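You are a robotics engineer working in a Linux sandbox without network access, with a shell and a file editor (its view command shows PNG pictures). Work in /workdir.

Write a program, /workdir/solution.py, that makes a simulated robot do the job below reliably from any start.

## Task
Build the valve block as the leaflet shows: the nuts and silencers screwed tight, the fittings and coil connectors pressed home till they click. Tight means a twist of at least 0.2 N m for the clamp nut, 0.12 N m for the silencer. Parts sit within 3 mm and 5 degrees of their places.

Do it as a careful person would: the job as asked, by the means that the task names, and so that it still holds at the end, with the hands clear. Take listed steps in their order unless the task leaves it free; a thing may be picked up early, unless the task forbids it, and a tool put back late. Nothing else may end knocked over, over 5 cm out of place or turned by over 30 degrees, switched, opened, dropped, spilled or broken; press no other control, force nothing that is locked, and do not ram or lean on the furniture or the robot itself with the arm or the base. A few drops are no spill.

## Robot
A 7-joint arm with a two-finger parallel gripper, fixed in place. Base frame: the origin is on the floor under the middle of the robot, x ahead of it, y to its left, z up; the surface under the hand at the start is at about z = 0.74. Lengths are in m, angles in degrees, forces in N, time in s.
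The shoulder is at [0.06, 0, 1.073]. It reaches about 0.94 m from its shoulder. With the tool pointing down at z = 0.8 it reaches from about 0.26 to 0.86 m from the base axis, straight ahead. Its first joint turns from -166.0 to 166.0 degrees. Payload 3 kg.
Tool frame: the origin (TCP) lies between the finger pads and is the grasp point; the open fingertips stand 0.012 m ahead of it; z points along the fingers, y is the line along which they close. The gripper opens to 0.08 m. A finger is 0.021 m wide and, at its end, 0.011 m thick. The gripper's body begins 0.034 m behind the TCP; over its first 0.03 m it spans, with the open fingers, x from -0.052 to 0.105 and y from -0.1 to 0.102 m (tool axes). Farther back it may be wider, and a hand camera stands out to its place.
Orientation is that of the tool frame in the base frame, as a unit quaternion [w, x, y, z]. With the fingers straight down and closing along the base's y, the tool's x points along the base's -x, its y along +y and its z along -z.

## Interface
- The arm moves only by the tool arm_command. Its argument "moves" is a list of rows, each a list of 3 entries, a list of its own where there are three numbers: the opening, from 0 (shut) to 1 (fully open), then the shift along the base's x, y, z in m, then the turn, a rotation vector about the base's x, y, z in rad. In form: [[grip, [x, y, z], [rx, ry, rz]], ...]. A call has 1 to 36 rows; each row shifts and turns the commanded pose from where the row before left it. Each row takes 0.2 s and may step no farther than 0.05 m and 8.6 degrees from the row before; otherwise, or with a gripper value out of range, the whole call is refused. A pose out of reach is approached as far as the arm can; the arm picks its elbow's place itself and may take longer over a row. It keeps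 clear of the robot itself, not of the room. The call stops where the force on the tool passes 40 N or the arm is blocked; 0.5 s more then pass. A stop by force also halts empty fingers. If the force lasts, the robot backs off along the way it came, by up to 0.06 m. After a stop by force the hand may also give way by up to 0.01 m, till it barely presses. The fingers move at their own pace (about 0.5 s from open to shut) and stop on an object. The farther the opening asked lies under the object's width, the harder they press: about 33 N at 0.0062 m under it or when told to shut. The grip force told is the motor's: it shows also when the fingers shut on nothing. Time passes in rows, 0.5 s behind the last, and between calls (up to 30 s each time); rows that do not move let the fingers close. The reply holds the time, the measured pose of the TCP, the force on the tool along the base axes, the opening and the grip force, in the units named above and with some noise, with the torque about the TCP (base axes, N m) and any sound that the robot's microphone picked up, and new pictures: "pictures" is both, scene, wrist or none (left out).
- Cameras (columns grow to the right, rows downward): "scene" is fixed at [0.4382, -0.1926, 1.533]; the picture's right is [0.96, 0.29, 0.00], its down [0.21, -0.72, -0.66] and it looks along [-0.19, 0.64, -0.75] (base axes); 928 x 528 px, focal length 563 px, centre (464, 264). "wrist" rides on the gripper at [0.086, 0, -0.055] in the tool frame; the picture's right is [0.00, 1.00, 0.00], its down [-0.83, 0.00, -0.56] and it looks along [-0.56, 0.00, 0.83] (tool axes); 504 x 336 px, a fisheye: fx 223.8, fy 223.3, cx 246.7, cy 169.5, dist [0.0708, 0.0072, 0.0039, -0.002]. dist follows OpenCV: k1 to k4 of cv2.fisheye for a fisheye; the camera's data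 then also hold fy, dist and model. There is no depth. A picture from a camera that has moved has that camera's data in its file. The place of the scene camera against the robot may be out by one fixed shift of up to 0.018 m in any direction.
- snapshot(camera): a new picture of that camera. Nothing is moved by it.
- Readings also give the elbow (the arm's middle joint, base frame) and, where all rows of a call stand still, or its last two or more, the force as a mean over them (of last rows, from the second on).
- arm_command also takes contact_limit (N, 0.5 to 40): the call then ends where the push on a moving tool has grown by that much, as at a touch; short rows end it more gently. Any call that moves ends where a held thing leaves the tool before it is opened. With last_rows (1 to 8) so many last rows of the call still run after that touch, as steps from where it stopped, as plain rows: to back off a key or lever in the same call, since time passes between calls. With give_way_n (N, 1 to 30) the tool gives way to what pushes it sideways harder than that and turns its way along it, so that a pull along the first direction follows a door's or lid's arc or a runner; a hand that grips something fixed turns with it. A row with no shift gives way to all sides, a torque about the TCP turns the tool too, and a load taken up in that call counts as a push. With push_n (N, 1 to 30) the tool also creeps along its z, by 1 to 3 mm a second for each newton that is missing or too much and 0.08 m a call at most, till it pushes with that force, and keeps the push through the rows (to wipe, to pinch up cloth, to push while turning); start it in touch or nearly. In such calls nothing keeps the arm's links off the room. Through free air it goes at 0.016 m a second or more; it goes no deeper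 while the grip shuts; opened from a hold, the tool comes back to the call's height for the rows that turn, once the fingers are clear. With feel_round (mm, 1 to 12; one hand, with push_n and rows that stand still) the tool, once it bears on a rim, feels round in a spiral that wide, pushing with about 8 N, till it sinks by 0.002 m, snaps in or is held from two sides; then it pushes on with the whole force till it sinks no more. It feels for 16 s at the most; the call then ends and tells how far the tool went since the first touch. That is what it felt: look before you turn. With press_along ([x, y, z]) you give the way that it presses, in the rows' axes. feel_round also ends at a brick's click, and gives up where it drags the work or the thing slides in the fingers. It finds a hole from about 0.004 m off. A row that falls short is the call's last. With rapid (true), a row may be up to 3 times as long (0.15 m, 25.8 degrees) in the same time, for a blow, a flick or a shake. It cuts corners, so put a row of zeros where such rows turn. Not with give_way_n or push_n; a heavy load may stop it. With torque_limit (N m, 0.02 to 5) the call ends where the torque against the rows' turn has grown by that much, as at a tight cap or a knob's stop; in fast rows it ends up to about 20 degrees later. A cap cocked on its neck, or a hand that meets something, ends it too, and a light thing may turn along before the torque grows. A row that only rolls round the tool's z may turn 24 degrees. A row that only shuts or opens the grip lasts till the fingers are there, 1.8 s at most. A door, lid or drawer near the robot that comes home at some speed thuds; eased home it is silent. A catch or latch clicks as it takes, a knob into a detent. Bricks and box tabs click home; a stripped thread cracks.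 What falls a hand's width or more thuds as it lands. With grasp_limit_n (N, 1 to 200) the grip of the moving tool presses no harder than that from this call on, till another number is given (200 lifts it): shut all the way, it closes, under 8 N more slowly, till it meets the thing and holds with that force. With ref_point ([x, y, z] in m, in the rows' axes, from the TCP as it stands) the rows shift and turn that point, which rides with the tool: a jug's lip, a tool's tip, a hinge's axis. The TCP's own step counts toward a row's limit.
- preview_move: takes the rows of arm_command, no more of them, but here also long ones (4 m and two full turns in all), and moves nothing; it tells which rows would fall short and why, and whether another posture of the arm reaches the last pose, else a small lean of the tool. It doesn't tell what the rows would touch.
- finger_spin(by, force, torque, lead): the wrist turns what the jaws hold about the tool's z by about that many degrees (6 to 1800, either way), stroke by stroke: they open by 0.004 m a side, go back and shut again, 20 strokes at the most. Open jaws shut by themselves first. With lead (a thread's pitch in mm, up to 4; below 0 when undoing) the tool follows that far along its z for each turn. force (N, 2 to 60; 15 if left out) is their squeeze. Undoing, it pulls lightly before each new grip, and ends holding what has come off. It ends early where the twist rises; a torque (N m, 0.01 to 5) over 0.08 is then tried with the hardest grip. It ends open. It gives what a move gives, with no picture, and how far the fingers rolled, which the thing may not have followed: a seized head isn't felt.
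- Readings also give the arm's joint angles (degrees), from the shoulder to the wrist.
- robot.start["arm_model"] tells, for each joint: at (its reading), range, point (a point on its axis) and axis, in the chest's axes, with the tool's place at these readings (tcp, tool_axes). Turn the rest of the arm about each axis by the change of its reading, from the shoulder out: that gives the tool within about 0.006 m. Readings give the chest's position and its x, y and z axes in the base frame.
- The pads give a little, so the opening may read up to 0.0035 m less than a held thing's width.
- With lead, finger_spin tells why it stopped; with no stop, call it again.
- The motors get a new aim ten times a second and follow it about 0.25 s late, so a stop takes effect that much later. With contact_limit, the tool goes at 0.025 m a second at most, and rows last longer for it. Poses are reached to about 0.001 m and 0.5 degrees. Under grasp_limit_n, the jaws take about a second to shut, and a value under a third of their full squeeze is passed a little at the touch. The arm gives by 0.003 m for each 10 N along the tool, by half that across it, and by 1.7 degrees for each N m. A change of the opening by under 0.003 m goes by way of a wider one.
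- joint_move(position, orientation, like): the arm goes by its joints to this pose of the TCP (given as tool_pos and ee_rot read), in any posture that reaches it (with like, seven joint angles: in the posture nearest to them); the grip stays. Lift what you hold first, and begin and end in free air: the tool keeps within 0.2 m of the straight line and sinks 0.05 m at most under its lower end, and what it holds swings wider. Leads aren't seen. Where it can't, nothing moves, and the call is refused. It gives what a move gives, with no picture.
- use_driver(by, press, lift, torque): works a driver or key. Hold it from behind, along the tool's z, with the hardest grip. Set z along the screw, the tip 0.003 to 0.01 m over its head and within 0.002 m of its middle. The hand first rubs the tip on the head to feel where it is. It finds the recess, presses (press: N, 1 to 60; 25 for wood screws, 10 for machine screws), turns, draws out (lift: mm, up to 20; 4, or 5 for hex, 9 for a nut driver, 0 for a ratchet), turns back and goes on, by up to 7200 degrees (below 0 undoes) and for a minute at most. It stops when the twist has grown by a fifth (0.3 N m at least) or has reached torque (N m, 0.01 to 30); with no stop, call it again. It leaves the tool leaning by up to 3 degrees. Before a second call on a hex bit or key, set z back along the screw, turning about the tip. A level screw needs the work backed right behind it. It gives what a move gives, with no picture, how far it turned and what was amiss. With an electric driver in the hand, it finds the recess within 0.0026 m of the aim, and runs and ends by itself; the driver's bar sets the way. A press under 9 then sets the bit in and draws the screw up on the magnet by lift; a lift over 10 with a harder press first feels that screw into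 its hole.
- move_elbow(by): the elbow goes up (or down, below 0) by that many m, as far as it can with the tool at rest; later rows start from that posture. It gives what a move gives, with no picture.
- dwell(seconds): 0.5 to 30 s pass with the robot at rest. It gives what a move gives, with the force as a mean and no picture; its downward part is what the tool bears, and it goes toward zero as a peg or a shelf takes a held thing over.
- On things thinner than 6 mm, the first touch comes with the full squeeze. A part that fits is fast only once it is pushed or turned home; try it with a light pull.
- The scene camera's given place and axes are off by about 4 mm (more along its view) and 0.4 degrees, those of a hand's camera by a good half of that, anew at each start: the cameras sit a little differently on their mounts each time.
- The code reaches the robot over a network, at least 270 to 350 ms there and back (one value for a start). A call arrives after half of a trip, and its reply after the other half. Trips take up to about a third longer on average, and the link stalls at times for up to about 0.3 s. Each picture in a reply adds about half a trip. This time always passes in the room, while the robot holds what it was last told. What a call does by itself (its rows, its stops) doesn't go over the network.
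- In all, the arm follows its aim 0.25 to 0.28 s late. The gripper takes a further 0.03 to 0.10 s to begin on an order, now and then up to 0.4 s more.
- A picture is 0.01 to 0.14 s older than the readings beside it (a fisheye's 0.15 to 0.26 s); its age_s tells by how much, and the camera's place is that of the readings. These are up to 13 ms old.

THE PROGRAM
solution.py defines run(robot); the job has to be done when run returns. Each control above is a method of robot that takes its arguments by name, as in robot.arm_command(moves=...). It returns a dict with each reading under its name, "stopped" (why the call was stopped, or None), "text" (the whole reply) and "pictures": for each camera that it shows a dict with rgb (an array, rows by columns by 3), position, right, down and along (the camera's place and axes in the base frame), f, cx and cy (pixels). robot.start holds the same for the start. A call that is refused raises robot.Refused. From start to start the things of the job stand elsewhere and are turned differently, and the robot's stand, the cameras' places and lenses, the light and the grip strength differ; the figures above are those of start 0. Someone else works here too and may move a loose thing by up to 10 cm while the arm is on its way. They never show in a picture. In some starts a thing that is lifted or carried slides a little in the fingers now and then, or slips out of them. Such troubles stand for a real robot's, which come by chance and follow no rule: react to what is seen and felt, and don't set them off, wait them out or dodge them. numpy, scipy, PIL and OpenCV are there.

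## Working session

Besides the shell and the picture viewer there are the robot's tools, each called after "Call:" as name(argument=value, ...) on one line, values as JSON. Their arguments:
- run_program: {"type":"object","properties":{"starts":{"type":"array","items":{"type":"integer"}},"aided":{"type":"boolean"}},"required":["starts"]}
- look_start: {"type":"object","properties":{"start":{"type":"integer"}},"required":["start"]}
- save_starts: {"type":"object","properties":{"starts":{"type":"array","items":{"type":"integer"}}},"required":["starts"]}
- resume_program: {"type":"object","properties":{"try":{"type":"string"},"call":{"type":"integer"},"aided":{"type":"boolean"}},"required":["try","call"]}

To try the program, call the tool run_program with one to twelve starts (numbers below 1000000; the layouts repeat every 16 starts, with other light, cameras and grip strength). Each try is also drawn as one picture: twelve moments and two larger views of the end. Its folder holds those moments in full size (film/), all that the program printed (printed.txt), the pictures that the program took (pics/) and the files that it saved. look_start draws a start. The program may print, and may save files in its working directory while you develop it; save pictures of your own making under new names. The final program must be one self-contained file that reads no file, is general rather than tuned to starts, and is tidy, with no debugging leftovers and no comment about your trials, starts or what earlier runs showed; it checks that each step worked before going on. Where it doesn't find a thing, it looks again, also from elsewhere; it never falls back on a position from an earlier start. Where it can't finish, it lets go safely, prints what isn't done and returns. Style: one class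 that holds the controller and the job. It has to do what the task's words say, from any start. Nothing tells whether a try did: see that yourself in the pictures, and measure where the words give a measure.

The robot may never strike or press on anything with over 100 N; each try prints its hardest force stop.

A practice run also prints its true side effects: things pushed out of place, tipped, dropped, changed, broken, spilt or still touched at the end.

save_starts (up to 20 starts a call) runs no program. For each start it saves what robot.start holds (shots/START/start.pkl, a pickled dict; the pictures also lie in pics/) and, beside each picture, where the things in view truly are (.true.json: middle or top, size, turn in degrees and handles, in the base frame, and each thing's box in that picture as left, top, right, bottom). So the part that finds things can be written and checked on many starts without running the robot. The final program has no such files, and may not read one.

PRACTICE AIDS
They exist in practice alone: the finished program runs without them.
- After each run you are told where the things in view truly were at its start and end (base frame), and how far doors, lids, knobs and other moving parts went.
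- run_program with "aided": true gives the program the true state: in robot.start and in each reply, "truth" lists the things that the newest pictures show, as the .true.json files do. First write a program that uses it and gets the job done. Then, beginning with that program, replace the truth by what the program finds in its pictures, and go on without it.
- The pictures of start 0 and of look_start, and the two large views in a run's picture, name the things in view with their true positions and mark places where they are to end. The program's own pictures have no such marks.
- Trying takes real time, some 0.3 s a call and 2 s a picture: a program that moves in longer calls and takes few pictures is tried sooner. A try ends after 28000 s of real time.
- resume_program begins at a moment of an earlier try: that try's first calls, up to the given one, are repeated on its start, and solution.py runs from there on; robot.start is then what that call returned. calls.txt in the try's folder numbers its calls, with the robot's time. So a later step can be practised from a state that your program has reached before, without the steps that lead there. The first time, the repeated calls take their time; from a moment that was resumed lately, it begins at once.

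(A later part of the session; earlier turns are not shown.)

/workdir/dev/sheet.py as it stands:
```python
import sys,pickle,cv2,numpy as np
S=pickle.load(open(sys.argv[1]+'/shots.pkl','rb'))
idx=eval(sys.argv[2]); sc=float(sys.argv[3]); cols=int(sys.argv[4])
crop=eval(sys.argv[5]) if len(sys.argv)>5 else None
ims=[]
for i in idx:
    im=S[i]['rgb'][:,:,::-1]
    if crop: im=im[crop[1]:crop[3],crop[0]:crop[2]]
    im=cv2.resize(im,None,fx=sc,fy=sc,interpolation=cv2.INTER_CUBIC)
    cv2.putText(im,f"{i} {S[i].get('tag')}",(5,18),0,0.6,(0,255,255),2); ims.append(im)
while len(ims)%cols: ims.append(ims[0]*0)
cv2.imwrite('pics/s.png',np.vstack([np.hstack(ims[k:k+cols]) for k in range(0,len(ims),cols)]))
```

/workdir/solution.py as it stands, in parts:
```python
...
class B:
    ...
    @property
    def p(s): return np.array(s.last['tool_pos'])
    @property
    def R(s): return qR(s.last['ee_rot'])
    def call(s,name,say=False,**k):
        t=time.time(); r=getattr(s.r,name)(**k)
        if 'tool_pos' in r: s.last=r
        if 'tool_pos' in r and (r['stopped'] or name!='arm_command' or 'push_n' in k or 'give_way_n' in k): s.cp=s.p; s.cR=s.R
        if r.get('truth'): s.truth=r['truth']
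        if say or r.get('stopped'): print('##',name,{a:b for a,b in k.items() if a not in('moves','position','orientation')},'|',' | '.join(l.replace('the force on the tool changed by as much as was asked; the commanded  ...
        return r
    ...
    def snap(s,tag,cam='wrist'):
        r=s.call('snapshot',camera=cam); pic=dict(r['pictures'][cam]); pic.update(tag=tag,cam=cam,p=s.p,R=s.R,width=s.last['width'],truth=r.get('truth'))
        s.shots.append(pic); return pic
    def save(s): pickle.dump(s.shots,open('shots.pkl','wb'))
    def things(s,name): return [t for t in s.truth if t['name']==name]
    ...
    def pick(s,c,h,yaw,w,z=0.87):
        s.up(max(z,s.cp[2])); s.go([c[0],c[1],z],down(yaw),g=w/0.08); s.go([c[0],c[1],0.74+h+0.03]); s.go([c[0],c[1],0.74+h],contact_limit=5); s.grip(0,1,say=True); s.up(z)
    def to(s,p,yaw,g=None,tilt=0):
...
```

```bash
cd /workdir; cat > dev/core.py <<'E'
import numpy as np, pickle, time, os, cv2
from scipy.spatial.transform import Rotation
X, Y, Z = np.eye(3)
def shift(x=0.0, y=0.0, z=0.0):
    pose = np.eye(4); pose[:3, 3] = x, y, z
    return pose
def turn(axis, degrees):
    pose = np.eye(4); pose[:3, :3] = Rotation.from_rotvec(np.multiply(axis, degrees), degrees=True).as_matrix()
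    return pose
def apply(pose, points):
    return points @ pose[:3, :3].T + pose[:3, 3]
inv = np.linalg.inv
DOWN = np.diag([-1.0, 1, -1, 1])
def down(x, y, z, yaw, tilt=0):
    return shift(x, y, z) @ turn(Z, yaw) @ DOWN @ turn(Y, tilt)

class Core:
    def __init__(self, robot):
        self.robot = robot
        self.now = robot.start
        self.aim = self.tool
        self.opening = self.now['width'] * 1000
        model = robot.start['arm_model']
        chest = np.array(robot.start['chest position']) * 1000
        self.rest = np.array(model['at']); self.limits = np.array(model['range'])
        self.pivots = np.array(model['point']) * 1000 + chest
        self.axes = np.array(model['axis']); self.axes /= np.linalg.norm(self.axes, axis=1, keepdims=True)
        self.rest_tool = self.tool
        self.shots = []; self.truth = robot.start.get('truth'); self.loud = False
    @property
    def tool(self):
        pose = shift(*np.multiply(self.now['tool_pos'], 1000))
        pose[:3, :3] = Rotation.from_quat(self.now['ee_rot'], scalar_first=True).as_matrix()
        return pose
    def links(self, q):
        pose = np.tile(np.eye(4), (len(q), 1, 1)); out = []
        for j in range(7):
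            step = np.tile(np.eye(4), (len(q), 1, 1))
            step[:, :3, :3] = Rotation.from_rotvec(np.outer(q[:, j] - self.rest[j], self.axes[j]), degrees=True).as_matrix()
            step[:, :3, 3] = self.pivots[j] - step[:, :3, :3] @ self.pivots[j]
            pose = pose @ step; out.append(pose)
        return np.stack(out, 1)
    def posture(self, poses):
        poses = np.reshape(poses, (-1, 4, 4))
        wrist = poses[:, :3, 3] - 200 * poses[:, :3, 2] - self.pivots[0]
        azimuth = np.degrees(np.arctan2(wrist[:, 1], wrist[:, 0]))
        yaw = np.degrees(np.arctan2(poses[:, 1, 1] * 0 - poses[:, 0, 1] - poses[:, 1, 0], poses[:, 1, 1] - poses[:, 0, 0]))
        q = np.tile([0.0, 15, 0, 120, 0, 45, 0], (len(poses), 1)); q[:, 0] = azimuth; q[:, 6] = azimuth - yaw
        free = [0, 1, 3, 4, 5, 6]
        for _ in range(25):
            links = self.links(q); tool = links[:, 6] @ self.rest_tool
            miss = np.c_[poses[:, :3, 3] - tool[:, :3, 3], 300 * Rotation.from_matrix(poses[:, :3, :3] @ tool[:, :3, :3].transpose(0, 2, 1)).as_rotvec()]
            axes = np.einsum('njab,jb->nja', links[..., :3, :3], self.axes)
            pivots = np.einsum('njab,jb->nja', links[..., :3, :3], self.pivots) + links[..., :3, 3]
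            J = np.concatenate([np.cross(axes, tool[:, None, :3, 3] - pivots), 300 * axes], 2)[:, free]
            step = np.linalg.solve(J @ J.transpose(0, 2, 1) + 100 * np.eye(6), J @ miss[..., None])[..., 0]
            q[:, free] += np.degrees(step / np.maximum(1, abs(step).max(1, keepdims=True) / 0.4))
            q[:, :6] = q[:, :6].clip(*self.limits[:6].T)
        middle = self.limits[6].mean()
        q[:, 6] = (q[:, 6] - middle + 180) % 360 - 180 + middle
        return q, np.linalg.norm(miss, axis=1) < 1
    def call(self, name, say=False, **args):
        reply = getattr(self.robot, name)(**args)
        if 'tool_pos' in reply: self.now = reply
        if reply.get('truth'): self.truth = reply['truth']
        if say or self.loud or reply.get('stopped'):
            print('##', name, {a: b for a, b in args.items() if a not in ('moves', 'position', 'orientation', 'like')}, ' | '.join(l.replace("the force on the tool changed by as much as was asked; the commanded pose now lies on the row's line, as far along as the tool got", 'TOUCH') for l in reply['text'].split('\n') if not l.startswith(('chest', 'elbow', 'pictures', 'joints allow', 'stops so', 'joint angles', 'ee_rot'))))
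        return reply
    def follow(self, poses, **limits):
        for first in range(0, len(poses), 36):
            begin = self.aim; rows = []
            for pose in poses[first:first + 36]:
                rows.append([float(np.clip(self.opening / 80, 0, 1)), ((pose[:3, 3] - self.aim[:3, 3]) / 1000).tolist(), Rotation.from_matrix(pose[:3, :3] @ self.aim[:3, :3].T).as_rotvec().tolist()])
                self.aim = pose
            reply = self.call('arm_command', moves=rows, **limits)
            if reply['stopped'] or 'push_n' in limits:
                if 'contact_limit' in limits or 'push_n' in limits:
                    way = self.aim[:3, 3] - begin[:3, 3] if 'contact_limit' in limits else self.aim[:3, 2]
                    way = way / np.linalg.norm(way)
                    self.aim = shift(*way * (way @ (self.tool[:3, 3] - self.aim[:3, 3]))) @ self.aim
                    if 'torque_limit' in limits: self.aim[:3, :3] = self.tool[:3, :3]
                else: self.aim = self.tool
            if reply['stopped']: break
        return reply
    def glide(self, goal, speed=150, rate=40, **limits):
        spin = Rotation.from_matrix(goal[:3, :3] @ self.aim[:3, :3].T).as_rotvec(degrees=True)
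        way = goal[:3, 3] - self.aim[:3, 3]
        n = int(np.ceil(max(np.linalg.norm(way) / speed, np.linalg.norm(spin) / rate, 0.01) / 0.2))
        poses = []
        for s in np.arange(1, n + 1) / n:
            pose = turn(spin, s) @ self.aim; pose[:3, 3] = self.aim[:3, 3] + s * way; poses.append(pose)
        return self.follow(poses, **limits)
    def travel(self, goal, **k):
        q, ok = self.posture([self.aim, goal]); way = goal[:3, 3] - self.aim[:3, 3]
        n = int(np.ceil(max(np.linalg.norm(way) / 28, abs(q[1] - q[0]).max() / 5, abs((q[1] - q[0])[0] - (q[1] - q[0])[6]) / 5, 1)))
        s = (1 - np.cos(np.pi * np.arange(1, n + 1) / n)) / 2
        poses = self.links(q[0] + s[:, None] * (q[1] - q[0]))[:, 6] @ self.rest_tool
        poses[:, :3, 3] = self.aim[:3, 3] + s[:, None] * way; poses[-1] = goal
        return self.follow(list(poses), **k)
    def swing(self, goal):
        q, ok = self.posture(goal); assert ok[0]
        r = self.call('joint_move', position=(goal[:3, 3] / 1000).tolist(), orientation=Rotation.from_matrix(goal[:3, :3]).as_quat(scalar_first=True).tolist(), like=q[0].tolist())
        self.aim = self.tool if r['stopped'] else goal
        return r
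    def grip(self, mm, rows=1, **k):
        self.opening = mm
        return self.follow([self.aim] * rows, **k)
    def snap(self, tag, cam='wrist'):
        r = self.call('snapshot', camera=cam); pic = dict(r['pictures'][cam])
        pic.update(tag=tag, cam=cam, tool=self.tool, width=self.now['width'], truth=r.get('truth'), q=self.now['joint angles'], t=self.now['t'])
        self.shots.append(pic); return pic
    def save(self): pickle.dump(self.shots, open('shots.pkl', 'wb'))
    def things(self, name): return [t for t in self.truth if t['name'] == name]
    def err(self): return (self.tool[:3, 3] - self.aim[:3, 3]).round(1)
    def tell(self, name):
        self.snap(name); print('   ', name, [(t['centre'], t['yaw'], t['tilt']) for t in self.things(name) if np.linalg.norm(np.multiply(t['centre'][:2], 1000) - self.tool[:2, 3]) < 30])
    def up(self, z, **k): return self.glide(shift(z=z - self.aim[2, 3]) @ self.aim, **k)
E
cat > dev/e2.py <<'E'
def run(robot):
    b=Core(robot); H=771.2; variant=int(os.getcwd().split('start')[-1])//16
    M=shift(407.05,356.8,0)@turn(Z,-45)
    def pick(x,y,h,yaw,w,hold=None):
        b.up(max(880,b.aim[2,3])); b.opening=w; b.swing(down(x,y,880,yaw)); b.up(740+h+25); b.up(740+h,speed=25,contact_limit=5); print('pick err',b.err(),b.now['joint angles'])
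        b.grip(0,say=True); off=inv(b.tool)@down(x,y,740+h,yaw); b.up(880); return shift(-off[0,3],0,0)
    def put(x,y,h,yaw,off,tag,depth,pushes=(6,12)):
        g=M@down(x,y,h,yaw)@off
        b.travel(shift(z=880-h)@g); b.up(h+depth+12); b.up(h+depth+2,speed=15); print('over err',b.err()); b.snap(tag+' over')
        b.up(h-3,speed=10,contact_limit=4,say=True); print('touch err',b.err())
        for F in pushes: b.grip(0,4,push_n=F,say=True)
        print('   above seat %.1f'%(b.tool[2,3]-h))
    def leave(w,name):
        b.up(b.aim[2,3]+b.now['force'][2]*0.3); b.grip(w,say=True); b.tell(name); b.up(880)
    b.swing(down(420,330,980,45))
    print('--- valves')
    o=pick(314,538,22,-17,75); put(-54,16,H+22,0,o,'valve',8); leave(70,'solenoid valve')
    print('--- connector')
    o=pick(530,554,19,20,45); b.tell('coil connector'); put(-54,33.3,H+40+19,90,o,'conn',7,pushes=(6,10,14,18)); b.tell('coil connector')
    b.up(b.aim[2,3]+b.now['force'][2]*0.3); b.up(b.aim[2,3]+3,speed=5,contact_limit=4,say=True); b.tell('coil connector'); b.up(b.aim[2,3]-3,speed=5,contact_limit=4,say=True); leave(36,'coil connector')
    print('--- silencer')
    o=pick(723,294,27,45,50); put(121.3,-29.4,764+27,0,o,'sil',7,pushes=(4,)); b.tell('silencer')
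    for k in range(6):
        for j in range(2):
            b.glide(b.aim@turn(Z,-60 if False else 60),rate=60,torque_limit=0.15,push_n=4,say=True) if False else None
        break
    b.save()
E
cat dev/core.py dev/e2.py > solution.py
```

```text
(no output)
```

Call:
run_program(starts=[15,31], aided=true)

```text
start 15: the program ran to its end; ended at 85 s after 56 calls; force stops 0; side effects: vb silencer is still touched; picture: runs/013_start15/film.png
truly, at the start (base frame, m): solenoid valve middle [0.314, 0.538, 0.763], turned -17.0 degrees; solenoid valve middle [0.132, 0.525, 0.763], turned 113.0 degrees; blanking block middle [0.417, 0.596, 0.753], turned -96.0 degrees; solenoid valve middle [0.58, 0.48, 0.763], turned -116.0 degrees; clamp bar middle [0.526, 0.429, 0.757], turned -48.0 degrees; clamp nut middle [0.695, 0.402, 0.748], turned 67.0 degrees; clamp nut middle [0.477, 0.164, 0.748], turned -85.0 degrees; silencer middle [0.723, 0.294, 0.763], turned 58.0 degrees; silencer middle [0.669, 0.326, 0.763], turned -102.0 degrees; push-in fitting middle [0.612, 0.311, 0.756], turned 104.0 degrees; push-in fitting middle [0.679, 0.181, 0.756], turned 160.0 degrees; push-in fitting middle [0.429, 0.454, 0.756], turned 158.0 degrees; coil connector middle [0.231, 0.506, 0.753], turned -109.0 degrees; coil connector middle [0.344, 0.653, 0.753], turned 69.0 degrees; coil connector middle [0.53, 0.554, 0.753], turned -70.0 degrees; parts holder middle [0.598, 0.201, 0.748], turned -45.0 degrees
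truly, at the end (base frame, m): solenoid valve middle [0.132, 0.525, 0.763], turned 113.0 degrees; blanking block middle [0.417, 0.596, 0.753], turned -96.0 degrees; solenoid valve middle [0.58, 0.48, 0.763], turned -116.0 degrees; clamp bar middle [0.526, 0.429, 0.757], turned -48.0 degrees; clamp nut middle [0.695, 0.402, 0.748], turned 67.0 degrees; clamp nut middle [0.477, 0.164, 0.748], turned -85.0 degrees; silencer middle [0.472, 0.25, 0.79], turned -33.0 degrees; silencer middle [0.669, 0.326, 0.763], turned -102.0 degrees; push-in fitting middle [0.612, 0.311, 0.756], turned 104.0 degrees; push-in fitting middle [0.679, 0.181, 0.756], turned 160.0 degrees; valve manifold middle [0.406, 0.357, 0.78], turned -45.0 degrees; parts holder middle [0.598, 0.201, 0.748], turned -45.0 degrees; wooden rest middle [0.526, 0.429, 0.746], turned -48.0 degrees; leaflet middle [0.685, 0.615, 0.873], turned -45.0 degrees
: [-0.5, -0.7, 1.3] | torque: [-0.01, 0.0, 0.04] | width: 0.0215 | grasp_force: 28.2 | stopped in row 5: TOUCH
touch err [0.4 0.5 0. ]
## arm_command {'push_n': 6} t: 49.0 | tool_pos: [0.3926, 0.4188, 0.8305] | force: [-2.7, -1.2, 5.5] | mean force: [-1.21, -0.94, 3.27] | torque: [-0.16, 0.11, 0.01] | width: 0.0215 | grasp_force: 28.4 | heard: snap
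## arm_command {'push_n': 10} t: 50.6 | tool_pos: [0.3926, 0.4188, 0.8305] | force: [-2.6, -2.6, 9.5] | mean force: [-2.18, -2.27, 9.02] | torque: [-0.24, 0.12, -0.04] | width: 0.0215 | grasp_force: 28.1
## arm_command {'push_n': 14} t: 52.3 | tool_pos: [0.3926, 0.4188, 0.8305] | force: [-4.8, -1.7, 14.0] | mean force: [-3.57, -1.48, 13.13] | torque: [-0.2, 0.19, 0.0] | width: 0.0215 | grasp_force: 28.2
## arm_command {'push_n': 18} t: 53.9 | tool_pos: [0.3926, 0.4188, 0.8305] | force: [-3.7, -4.7, 18.4] | mean force: [-4.35, -4.96, 18.08] | torque: [-0.24, 0.2, -0.01] | width: 0.0215 | grasp_force: 27.8
   above seat 0.3
    coil connector [([0.392, 0.419, 0.825], -46.0, 0)]
## arm_command {'contact_limit': 4} t: 56.9 | tool_pos: [0.3924, 0.4186, 0.8309] | force: [0.1, 0.0, -1.4] | torque: [0.01, 0.02, 0.01] | width: 0.0215 | grasp_force: 28.7
    coil connector [([0.392, 0.418, 0.825], -46.0, 0)]
## arm_command {'contact_limit': 4} t: 59.0 | tool_pos: [0.3925, 0.4187, 0.8307] | force: [-0.1, -0.4, 0.3] | torque: [-0.08, 0.04, -0.02] | width: 0.0215 | grasp_force: 28.2 | stopped in row 3: TOUCH
## arm_command {} t: 61.3 | tool_pos: [0.3925, 0.4187, 0.8306] | force: [0.3, -0.5, 0.1] | mean force: [-0.18, -0.03, 0.07] | torque: [0.06, -0.02, 0.01] | width: 0.0363 | grasp_force: 0.0
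    coil connector [([0.392, 0.419, 0.825], -46.0, 0)]
--- silencer
pick err [-0.1  0.9 -0.2] [23.2, 55.2, 0.9, 79.7, -0.9, 45.1, -20.6]
## arm_command {} t: 71.1 | tool_pos: [0.7228, 0.2949, 0.7666] | force: [-0.2, 0.3, -0.3] | mean force: [-0.04, 0.12, -0.19] | torque: [-0.02, -0.02, 0.0] | width: 0.0233 | grasp_force: 28.2
over err [ 0.7  0.9 -0.2]
## arm_command {'contact_limit': 4} t: 83.0 | tool_pos: [0.4724, 0.2497, 0.7933] | force: [-0.2, -0.4, 0.0] | torque: [0.04, -0.02, 0.0] | width: 0.0233 | grasp_force: 28.5 | stopped in row 5: TOUCH
touch err [ 0.  -0.2  0. ]
## arm_command {'push_n': 4} t: 84.6 | tool_pos: [0.4724, 0.2498, 0.7933] | force: [-1.6, -0.3, 2.6] | mean force: [-0.83, -0.43, 3.17] | torque: [0.02, 0.02, -0.01] | width: 0.0233 | grasp_force: 28.3
   above seat 2.3
    silencer [([0.472, 0.25, 0.79], -33.0, 0)]

start 31: the program ran to its end; ended at 100 s after 56 calls; force stops 0; side effects: vb silencer is still touched; picture: runs/013_start31/film.png
truly, at the start (base frame, m): solenoid valve middle [0.314, 0.538, 0.763], turned -17.0 degrees; solenoid valve middle [0.132, 0.525, 0.763], turned 113.0 degrees; blanking block middle [0.417, 0.596, 0.753], turned -96.0 degrees; solenoid valve middle [0.58, 0.48, 0.763], turned -116.0 degrees; clamp bar middle [0.526, 0.429, 0.757], turned -48.0 degrees; clamp nut middle [0.695, 0.402, 0.748], turned 67.0 degrees; clamp nut middle [0.477, 0.164, 0.748], turned -85.0 degrees; silencer middle [0.723, 0.294, 0.763], turned 58.0 degrees; silencer middle [0.669, 0.326, 0.763], turned -102.0 degrees; push-in fitting middle [0.612, 0.311, 0.756], turned 104.0 degrees; push-in fitting middle [0.679, 0.181, 0.756], turned 160.0 degrees; push-in fitting middle [0.429, 0.454, 0.756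], turned 158.0 degrees; coil connector middle [0.231, 0.506, 0.753], turned -109.0 degrees; coil connector middle [0.344, 0.653, 0.753], turned 69.0 degrees; coil connector middle [0.53, 0.554, 0.753], turned -70.0 degrees; parts holder middle [0.598, 0.201, 0.748], turned -45.0 degrees
truly, at the end (base frame, m): solenoid valve middle [0.347, 0.548, 0.751], turned 180.0 degrees; solenoid valve middle [0.132, 0.525, 0.763], turned 113.0 degrees; blanking block middle [0.417, 0.596, 0.753], turned -96.0 degrees; solenoid valve middle [0.58, 0.48, 0.763], turned -116.0 degrees; clamp bar middle [0.526, 0.429, 0.757], turned -48.0 degrees; clamp nut middle [0.695, 0.402, 0.748], turned 67.0 degrees; clamp nut middle [0.477, 0.164, 0.748], turned -85.0 degrees; silencer middle [0.472, 0.25, 0.79], turned -32.0 degrees; silencer middle [0.669, 0.326, 0.763], turned -102.0 degrees; push-in fitting middle [0.612, 0.311, 0.756], turned 104.0 degrees; push-in fitting middle [0.679, 0.181, 0.756], turned 160.0 degrees; push-in fitting middle [0.429, 0.454, 0.756], turned 158.0 degrees; coil connector middle [0.231, 0.506, 0.753], turned -109.0 degrees; coil connector middle [0.344, 0.653, 0.753], turned 69.0 degrees; coil connector middle [0.391, 0.416, 0.784], turned -44.0 degrees; valve manifold middle [0.407, 0.357, 0.78], turned -45.0 degrees
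t': 4} t: 57.3 | tool_pos: [0.3926, 0.4185, 0.8271] | force: [-0.1, 0.7, 0.3] | torque: [0.05, 0.05, -0.01] | width: 0.0216 | grasp_force: 25.0
touch err [ 0.  -0.2 -0.1]
## arm_command {'push_n': 6} t: 59.1 | tool_pos: [0.3929, 0.4187, 0.8177] | force: [-0.1, -0.2, -0.8] | mean force: [0.01, 0.2, -0.11] | torque: [-0.01, 0.0, -0.03] | width: 0.0216 | grasp_force: 24.7
## arm_command {'push_n': 10} t: 61.0 | tool_pos: [0.3931, 0.4186, 0.8007] | force: [-0.3, -0.2, 0.2] | mean force: [0.2, 0.19, -0.35] | torque: [0.0, -0.01, 0.0] | width: 0.0216 | grasp_force: 25.4
## arm_command {'push_n': 14} t: 62.8 | tool_pos: [0.3934, 0.4188, 0.7964] | force: [-1.7, -2.4, 14.1] | mean force: [-1.52, -2.81, 12.08] | torque: [-0.12, 0.05, 0.0] | width: 0.0216 | grasp_force: 24.8
## arm_command {'push_n': 18} t: 64.5 | tool_pos: [0.3936, 0.4191, 0.7964] | force: [-1.2, -2.4, 17.3] | mean force: [-1.03, -2.37, 16.61] | torque: [-0.1, 0.09, 0.01] | width: 0.0216 | grasp_force: 25.1
   above seat -33.8
    coil connector [([0.393, 0.419, 0.791], -45.0, 0)]
## arm_command {'contact_limit': 4} t: 67.7 | tool_pos: [0.392, 0.4181, 0.7962] | force: [0.6, 0.1, 0.0] | torque: [-0.04, -0.01, -0.02] | width: 0.0216 | grasp_force: 24.9
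    coil connector [([0.392, 0.418, 0.791], -45.0, 0)]
## arm_command {'contact_limit': 4} t: 69.7 | tool_pos: [0.3925, 0.4182, 0.7962] | force: [0.6, 0.6, -0.1] | torque: [-0.02, 0.0, -0.01] | width: 0.0216 | grasp_force: 24.2 | stopped in row 2: TOUCH
## arm_command {} t: 72.4 | tool_pos: [0.3925, 0.4182, 0.7962] | force: [0.5, -0.1, -0.2] | mean force: [0.02, 0.0, 0.1] | torque: [-0.01, -0.04, -0.01] | width: 0.0365 | grasp_force: 0.0
    coil connector [([0.39, 0.416, 0.784], -44.0, 0)]
--- silencer
pick err [-0.3 -0.1  0.4] [22.8, 55.1, 1.4, 79.7, -1.6, 45.2, -20.1]
## arm_command {} t: 85.0 | tool_pos: [0.7226, 0.2938, 0.7672] | force: [0.4, 0.6, 0.7] | mean force: [0.23, 0.29, -0.03] | torque: [0.0, 0.0, -0.02] | width: 0.0234 | grasp_force: 25.1
over err [1.4 0.9 0.8]
## arm_command {'contact_limit': 4} t: 97.4 | tool_pos: [0.4721, 0.2506, 0.7938] | force: [-0.7, -0.2, 0.4] | torque: [0.0, 0.0, 0.0] | width: 0.0234 | grasp_force: 24.8 | stopped in row 5: TOUCH
touch err [0.4 0.1 0. ]
## arm_command {'push_n': 4} t: 99.2 | tool_pos: [0.4722, 0.2506, 0.7938] | force: [-1.1, -3.3, 2.6] | mean force: [-0.91, -2.73, 3.3] | torque: [-0.03, 0.03, 0.01] | width: 0.0234 | grasp_force: 25.1
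   above seat 2.8
    silencer [([0.472, 0.25, 0.79], -32.0, 0)]
```

```bash
cd /workdir; cat runs/013_start15/printed.txt runs/013_start31/printed.txt | cut -c1-300; tail -2 runs/013_start15/calls.txt; python3 dev/sheet.py runs/013_start15 "range(0,9)" 1 3
```

```text
--- valves
pick err [-0.6 -1.   0.5] [63.2, 37.4, 1.4, 115.5, -2.0, 27.2, 83.2]
## arm_command {} t: 11.2 | tool_pos: [0.3134, 0.537, 0.7626] | force: [-1.1, -0.3, 0.0] | mean force: [0.05, 0.15, -0.3] | torque: [0.0, 0.05, 0.0] | width: 0.0556 | grasp_force: 27.7
over err [-0.1  0.   1.4]
## arm_command {'contact_limit': 4} t: 20.4 | tool_pos: [0.3801, 0.4063, 0.7985] | force: [0.7, 0.7, -0.7] | torque: [-0.01, -0.02, 0.0] | width: 0.0556 | grasp_force: 27.9 | stopped in row 5: TOUCH
touch err [ 0.1 -0.2  0. ]
## arm_command {'push_n': 6} t: 22.0 | tool_pos: [0.3802, 0.4065, 0.7935] | force: [-2.7, 1.2, 1.9] | mean force: [-2.0, 1.24, 1.02] | torque: [0.0, 0.05, -0.04] | width: 0.0556 | grasp_force: 28.1
## arm_command {'push_n': 12} t: 23.6 | tool_pos: [0.3802, 0.4066, 0.7935] | force: [-3.3, 0.3, 9.4] | mean force: [-3.08, 0.47, 9.3] | torque: [-0.17, 0.15, -0.03] | width: 0.0556 | grasp_force: 28.4
   above seat 0.3
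## arm_command {} t: 26.3 | tool_pos: [0.38, 0.4062, 0.7934] | force: [0.1, 0.2, 0.0] | mean force: [-0.24, 0.32, 0.09] | torque: [-0.01, -0.01, 0.0] | width: 0.0695 | grasp_force: 0.1
    solenoid valve [([0.38, 0.406, 0.794], -45.0, 0)]
--- connector
pick err [0.2 0.7 0.4] [48.9, 56.4, 1.0, 78.5, -1.0, 45.0, 30.2]
## arm_command {} t: 37.1 | tool_pos: [0.53, 0.5543, 0.7594] | force: [0.4, -0.7, 0.4] | mean force: [0.05, -0.03, 0.24] | torque: [-0.03, -0.03, 0.01] | width: 0.0217 | grasp_force: 28.1
    coil connector [([0.531, 0.554, 0.873], -71.0, 1)]
over err [-0.9  0.2  0.1]
## arm_command {'contact_limit': 4} t: 47.4 | tool_pos: [0.3929, 0.4191, 0.8358] | force: [-0.5, -0.7, 1.3] | torque: [-0.01, 0.0, 0.04] | width: 0.0215 | grasp_force: 28.2 | stopped in row 5: TOUCH
touch err [0.4 0.5 0. ]
## arm_command {'push_n': 6} t: 49.0 | tool_pos: [0.3926, 0.4188, 0.8305] | force: [-2.7, -1.2, 5.5] | mean force: [-1.21, -0.94, 3.27] | torque: [-0.16, 0.11, 0.01] | width: 0.0215 | grasp_force: 28.4 | heard: snap
## arm_command {'push_n': 10} t: 50.6 | tool_pos: [0.3926, 0.4188, 0.8305] | force: [-2.6, -2.6, 9.5] | mean force: [-2.18, -2.27, 9.02] | torque: [-0.24, 0.12, -0.04] | width: 0.0215 | grasp_force: 28.1
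## arm_command {'push_n': 14} t: 52.3 | tool_pos: [0.3926, 0.4188, 0.8305] | force: [-4.8, -1.7, 14.0] | mean force: [-3.57, -1.48, 13.13] | torque: [-0.2, 0.19, 0.0] | width: 0.0215 | grasp_force: 28.2
## arm_command {'push_n': 18} t: 53.9 | tool_pos: [0.3926, 0.4188, 0.8305] | force: [-3.7, -4.7, 18.4] | mean force: [-4.35, -4.96, 18.08] | torque: [-0.24, 0.2, -0.01] | width: 0.0215 | grasp_force: 27.8
   above seat 0.3
    coil connector [([0.392, 0.419, 0.825], -46.0, 0)]
## arm_command {'contact_limit': 4} t: 56.9 | tool_pos: [0.3924, 0.4186, 0.8309] | force: [0.1, 0.0, -1.4] | torque: [0.01, 0.02, 0.01] | width: 0.0215 | grasp_force: 28.7
    coil connector [([0.392, 0.418, 0.825], -46.0, 0)]
## arm_command {'contact_limit': 4} t: 59.0 | tool_pos: [0.3925, 0.4187, 0.8307] | force: [-0.1, -0.4, 0.3] | torque: [-0.08, 0.04, -0.02] | width: 0.0215 | grasp_force: 28.2 | stopped in row 3: TOUCH
## arm_command {} t: 61.3 | tool_pos: [0.3925, 0.4187, 0.8306] | force: [0.3, -0.5, 0.1] | mean force: [-0.18, -0.03, 0.07] | torque: [0.06, -0.02, 0.01] | width: 0.0363 | grasp_force: 0.0
    coil connector [([0.392, 0.419, 0.825], -46.0, 0)]
--- silencer
pick err [-0.1  0.9 -0.2] [23.2, 55.2, 0.9, 79.7, -0.9, 45.1, -20.6]
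## arm_command {} t: 71.1 | tool_pos: [0.7228, 0.2949, 0.7666] | force: [-0.2, 0.3, -0.3] | mean force: [-0.04, 0.12, -0.19] | torque: [-0.02, -0.02, 0.0] | width: 0.0233 | grasp_force: 28.2
over err [ 0.7  0.9 -0.2]
## arm_command {'contact_limit': 4} t: 83.0 | tool_pos: [0.4724, 0.2497, 0.7933] | force: [-0.2, -0.4, 0.0] | torque: [0.04, -0.02, 0.0] | width: 0.0233 | grasp_force: 28.5 | stopped in row 5: TOUCH
touch err [ 0.  -0.2  0. ]
## arm_command {'push_n': 4} t: 84.6 | tool_pos: [0.4724, 0.2498, 0.7933] | force: [-1.6, -0.3, 2.6] | mean force: [-0.83, -0.43, 3.17] | torque: [0.02, 0.02, -0.01] | width: 0.0233 | grasp_force: 28.3
   above seat 2.3
    silencer [([0.472, 0.25, 0.79], -33.0, 0)]
--- valves
pick err [ 0.2 -0.2 -0.1] [62.9, 37.7, 1.6, 115.1, -2.1, 27.4, 83.0]
## arm_command {} t: 12.1 | tool_pos: [0.3142, 0.5378, 0.7622] | force: [-0.3, 0.4, 0.0] | mean force: [-0.04, -0.05, 0.06] | torque: [-0.05, 0.03, 0.02] | width: 0.0557 | grasp_force: 23.8
## arm_command {} t: 14.6 | tool_pos: [0.3146, 0.5381, 0.8822] | force: [-0.3, 0.4, -0.3] | torque: [0.01, -0.04, -0.02] | width: 0.0001 | grasp_force: 19.2 | stopped in row 4: the held thing left the tool; the commanded pose is now the measured one
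over err [-0.8  0.8  0.2]
## arm_command {'contact_limit': 4} t: 22.8 | tool_pos: [0.3812, 0.4063, 0.7894] | force: [0.0, 0.5, 0.0] | torque: [0.0, 0.02, -0.02] | width: 0.0001 | grasp_force: 19.3
touch err [ 0.8  0.2 -0.8]
## arm_command {'push_n': 6} t: 24.6 | tool_pos: [0.3809, 0.4063, 0.7888] | force: [0.5, -2.6, 7.2] | mean force: [0.04, -1.94, 5.76] | torque: [0.01, -0.05, 0.01] | width: 0.0001 | grasp_force: 19.7
## arm_command {'push_n': 12} t: 26.2 | tool_pos: [0.3809, 0.4063, 0.7887] | force: [-1.3, -4.4, 13.2] | mean force: [-0.68, -3.91, 11.74] | torque: [0.05, -0.06, -0.05] | width: 0.0001 | grasp_force: 19.6
   above seat -4.5
## arm_command {} t: 34.1 | tool_pos: [0.3808, 0.4063, 0.789] | force: [-0.1, -0.6, -0.7] | mean force: [0.08, -0.03, 0.16] | torque: [-0.03, 0.0, -0.01] | width: 0.0001 | grasp_force: 0.2
    solenoid valve []
--- connector
pick err [0.4 0.1 0.2] [48.6, 56.5, 1.4, 78.4, -1.5, 45.3, 30.3]
## arm_command {} t: 46.2 | tool_pos: [0.5303, 0.5539, 0.759] | force: [0.6, 0.2, -0.8] | mean force: [0.24, 0.08, -0.04] | torque: [0.02, -0.02, -0.02] | width: 0.0216 | grasp_force: 24.9
    coil connector [([0.528, 0.554, 0.874], -70.0, 0)]
over err [-0.6 -0.5 -0. ]
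## arm_command {'contact_limit': 4} t: 57.3 | tool_pos: [0.3926, 0.4185, 0.8271] | force: [-0.1, 0.7, 0.3] | torque: [0.05, 0.05, -0.01] | width: 0.0216 | grasp_force: 25.0
touch err [ 0.  -0.2 -0.1]
## arm_command {'push_n': 6} t: 59.1 | tool_pos: [0.3929, 0.4187, 0.8177] | force: [-0.1, -0.2, -0.8] | mean force: [0.01, 0.2, -0.11] | torque: [-0.01, 0.0, -0.03] | width: 0.0216 | grasp_force: 24.7
## arm_command {'push_n': 10} t: 61.0 | tool_pos: [0.3931, 0.4186, 0.8007] | force: [-0.3, -0.2, 0.2] | mean force: [0.2, 0.19, -0.35] | torque: [0.0, -0.01, 0.0] | width: 0.0216 | grasp_force: 25.4
## arm_command {'push_n': 14} t: 62.8 | tool_pos: [0.3934, 0.4188, 0.7964] | force: [-1.7, -2.4, 14.1] | mean force: [-1.52, -2.81, 12.08] | torque: [-0.12, 0.05, 0.0] | width: 0.0216 | grasp_force: 24.8
## arm_command {'push_n': 18} t: 64.5 | tool_pos: [0.3936, 0.4191, 0.7964] | force: [-1.2, -2.4, 17.3] | mean force: [-1.03, -2.37, 16.61] | torque: [-0.1, 0.09, 0.01] | width: 0.0216 | grasp_force: 25.1
   above seat -33.8
    coil connector [([0.393, 0.419, 0.791], -45.0, 0)]
## arm_command {'contact_limit': 4} t: 67.7 | tool_pos: [0.392, 0.4181, 0.7962] | force: [0.6, 0.1, 0.0] | torque: [-0.04, -0.01, -0.02] | width: 0.0216 | grasp_force: 24.9
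    coil connector [([0.392, 0.418, 0.791], -45.0, 0)]
## arm_command {'contact_limit': 4} t: 69.7 | tool_pos: [0.3925, 0.4182, 0.7962] | force: [0.6, 0.6, -0.1] | torque: [-0.02, 0.0, -0.01] | width: 0.0216 | grasp_force: 24.2 | stopped in row 2: TOUCH
## arm_command {} t: 72.4 | tool_pos: [0.3925, 0.4182, 0.7962] | force: [0.5, -0.1, -0.2] | mean force: [0.02, 0.0, 0.1] | torque: [-0.01, -0.04, -0.01] | width: 0.0365 | grasp_force: 0.0
    coil connector [([0.39, 0.416, 0.784], -44.0, 0)]
--- silencer
pick err [-0.3 -0.1  0.4] [22.8, 55.1, 1.4, 79.7, -1.6, 45.2, -20.1]
## arm_command {} t: 85.0 | tool_pos: [0.7226, 0.2938, 0.7672] | force: [0.4, 0.6, 0.7] | mean force: [0.23, 0.29, -0.03] | torque: [0.0, 0.0, -0.02] | width: 0.0234 | grasp_force: 25.1
over err [1.4 0.9 0.8]
## arm_command {'contact_limit': 4} t: 97.4 | tool_pos: [0.4721, 0.2506, 0.7938] | force: [-0.7, -0.2, 0.4] | torque: [0.0, 0.0, 0.0] | width: 0.0234 | grasp_force: 24.8 | stopped in row 5: TOUCH
touch err [0.4 0.1 0. ]
## arm_command {'push_n': 4} t: 99.2 | tool_pos: [0.4722, 0.2506, 0.7938] | force: [-1.1, -3.3, 2.6] | mean force: [-0.91, -2.73, 3.3] | torque: [-0.03, 0.03, 0.01] | width: 0.0234 | grasp_force: 25.1
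   above seat 2.8
    silencer [([0.472, 0.25, 0.79], -32.0, 0)]
55 84.6 s arm_command
56 84.9 s snapshot
```

```bash
cd /workdir; cat > dev/e2.py <<'E'
def run(robot):
    b=Core(robot); H=771.2; variant=int(os.getcwd().split('start')[-1])//16
    M=shift(407.05,356.8,0)@turn(Z,-45)
    def pick(x,y,h,yaw,w,hold=None):
        b.up(max(880,b.aim[2,3])); b.opening=w; b.swing(down(x,y,880,yaw)); b.up(740+h+25); b.up(740+h,speed=25,contact_limit=5)
        b.grip(0,say=True); off=inv(b.tool)@down(x,y,740+h,yaw); assert not b.up(880)['stopped']; return shift(-off[0,3],0,0)
    def put(x,y,h,yaw,off,tag,depth,pushes=(6,12)):
        g=M@down(x,y,h,yaw)@off
        b.travel(shift(z=880-h)@g); b.up(h+depth+12); b.up(h+depth+2,speed=15); print('over err',b.err()); b.snap(tag+' over')
        b.up(h-3,speed=10,contact_limit=4,say=True); print('touch err',b.err())
        for F in pushes: b.grip(0,4,push_n=F,say=True)
        print('   above seat %.1f'%(b.tool[2,3]-h))
    def leave(w,name):
        b.up(b.aim[2,3]+b.now['force'][2]*0.3); b.grip(w,say=True); b.tell(name); b.up(880)
    def yaw(): R=b.tool; return np.degrees(np.arctan2(-R[0,1],R[1,1])).round(1)
    def roll(deg,rate,**k):
        n=int(np.ceil(abs(deg)/rate/0.2)); a=b.aim.copy(); r=b.follow([a@turn(Z,deg*(i+1)/n) for i in range(n)],**k)
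        print('   roll',deg,'yaw',yaw(),'q7',r['joint angles'][6],'z',b.tool[2,3].round(1),'err',b.err(),'F',r['force'],'T',r['torque'],'w',r['width'],'t',r['t'],(r['stopped'] or '')[:150],r.get('heard','')); return r
    def strokes(name,w,T,n,span=240):
        for k in range(n):
            for j in range(span//60):
                r=roll(60,60,push_n=4,torque_limit=T)
                if r['stopped']: break
            b.tell(name)
            if r['stopped']:
                b.aim[:3,:3]=b.tool[:3,:3]
                for j in range(8): roll(2,10)
                b.tell(name)
                return
            b.grip(w); roll(-span,115); b.grip(0)
    b.swing(down(420,330,980,45))
    if variant%4==0:
        o=pick(723,294,27,45,50); put(121.3,-29.4,764+27,170,o,'sil',7,pushes=(4,)); b.tell('silencer'); strokes('silencer',36,0.15,8)
    if variant%4 in (1,2):
        o=pick(314,538,22,-17,75); put(-54,16,H+22,0,o,'valve',8); leave(70,'solenoid valve')
        o=pick(526+8*.669,429-8*.743,25,-48,36); b.grip(0,5,say=True); b.tell('clamp bar')
        put(8,10,H+26+13,0,o,'bar',26); b.tell('clamp bar'); leave(26,'clamp bar')
        o=pick(695,402,15,45,50); put(-96,10,807.5+15,200,o,'nut',15,pushes=(4,)); b.tell('clamp nut')
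        if variant%4==1: strokes('clamp nut',40,0.25,20)
        else:
            for k in range(4):
                r=b.call('finger_spin',say=True,by=1800,lead=1.0,torque=0.25); b.tell('clamp nut')
    if variant%4==3:
        o=pick(314,538,22,-17,75); put(-54,16,H+22,0,o,'valve',8); leave(70,'solenoid valve')
        o=pick(580,480,22,64,75); put(54,16,H+22,180,o,'valve',8); leave(70,'solenoid valve')
        o=pick(530,554,19,-70,45); b.tell('coil connector'); put(-54,33.3,H+40+19,90,o,'conn',7,pushes=(6,10)); leave(36,'coil connector')
        o=pick(344,653,19,69,45); b.tell('coil connector'); put(54,33.3,H+40+19,180,o,'conn',7,pushes=(6,10));
        b.up(b.aim[2,3]+8,speed=5,contact_limit=5,say=True); b.tell('coil connector')
    b.save()
E
cat dev/core.py dev/e2.py > solution.py
```

```text
(no output)
```

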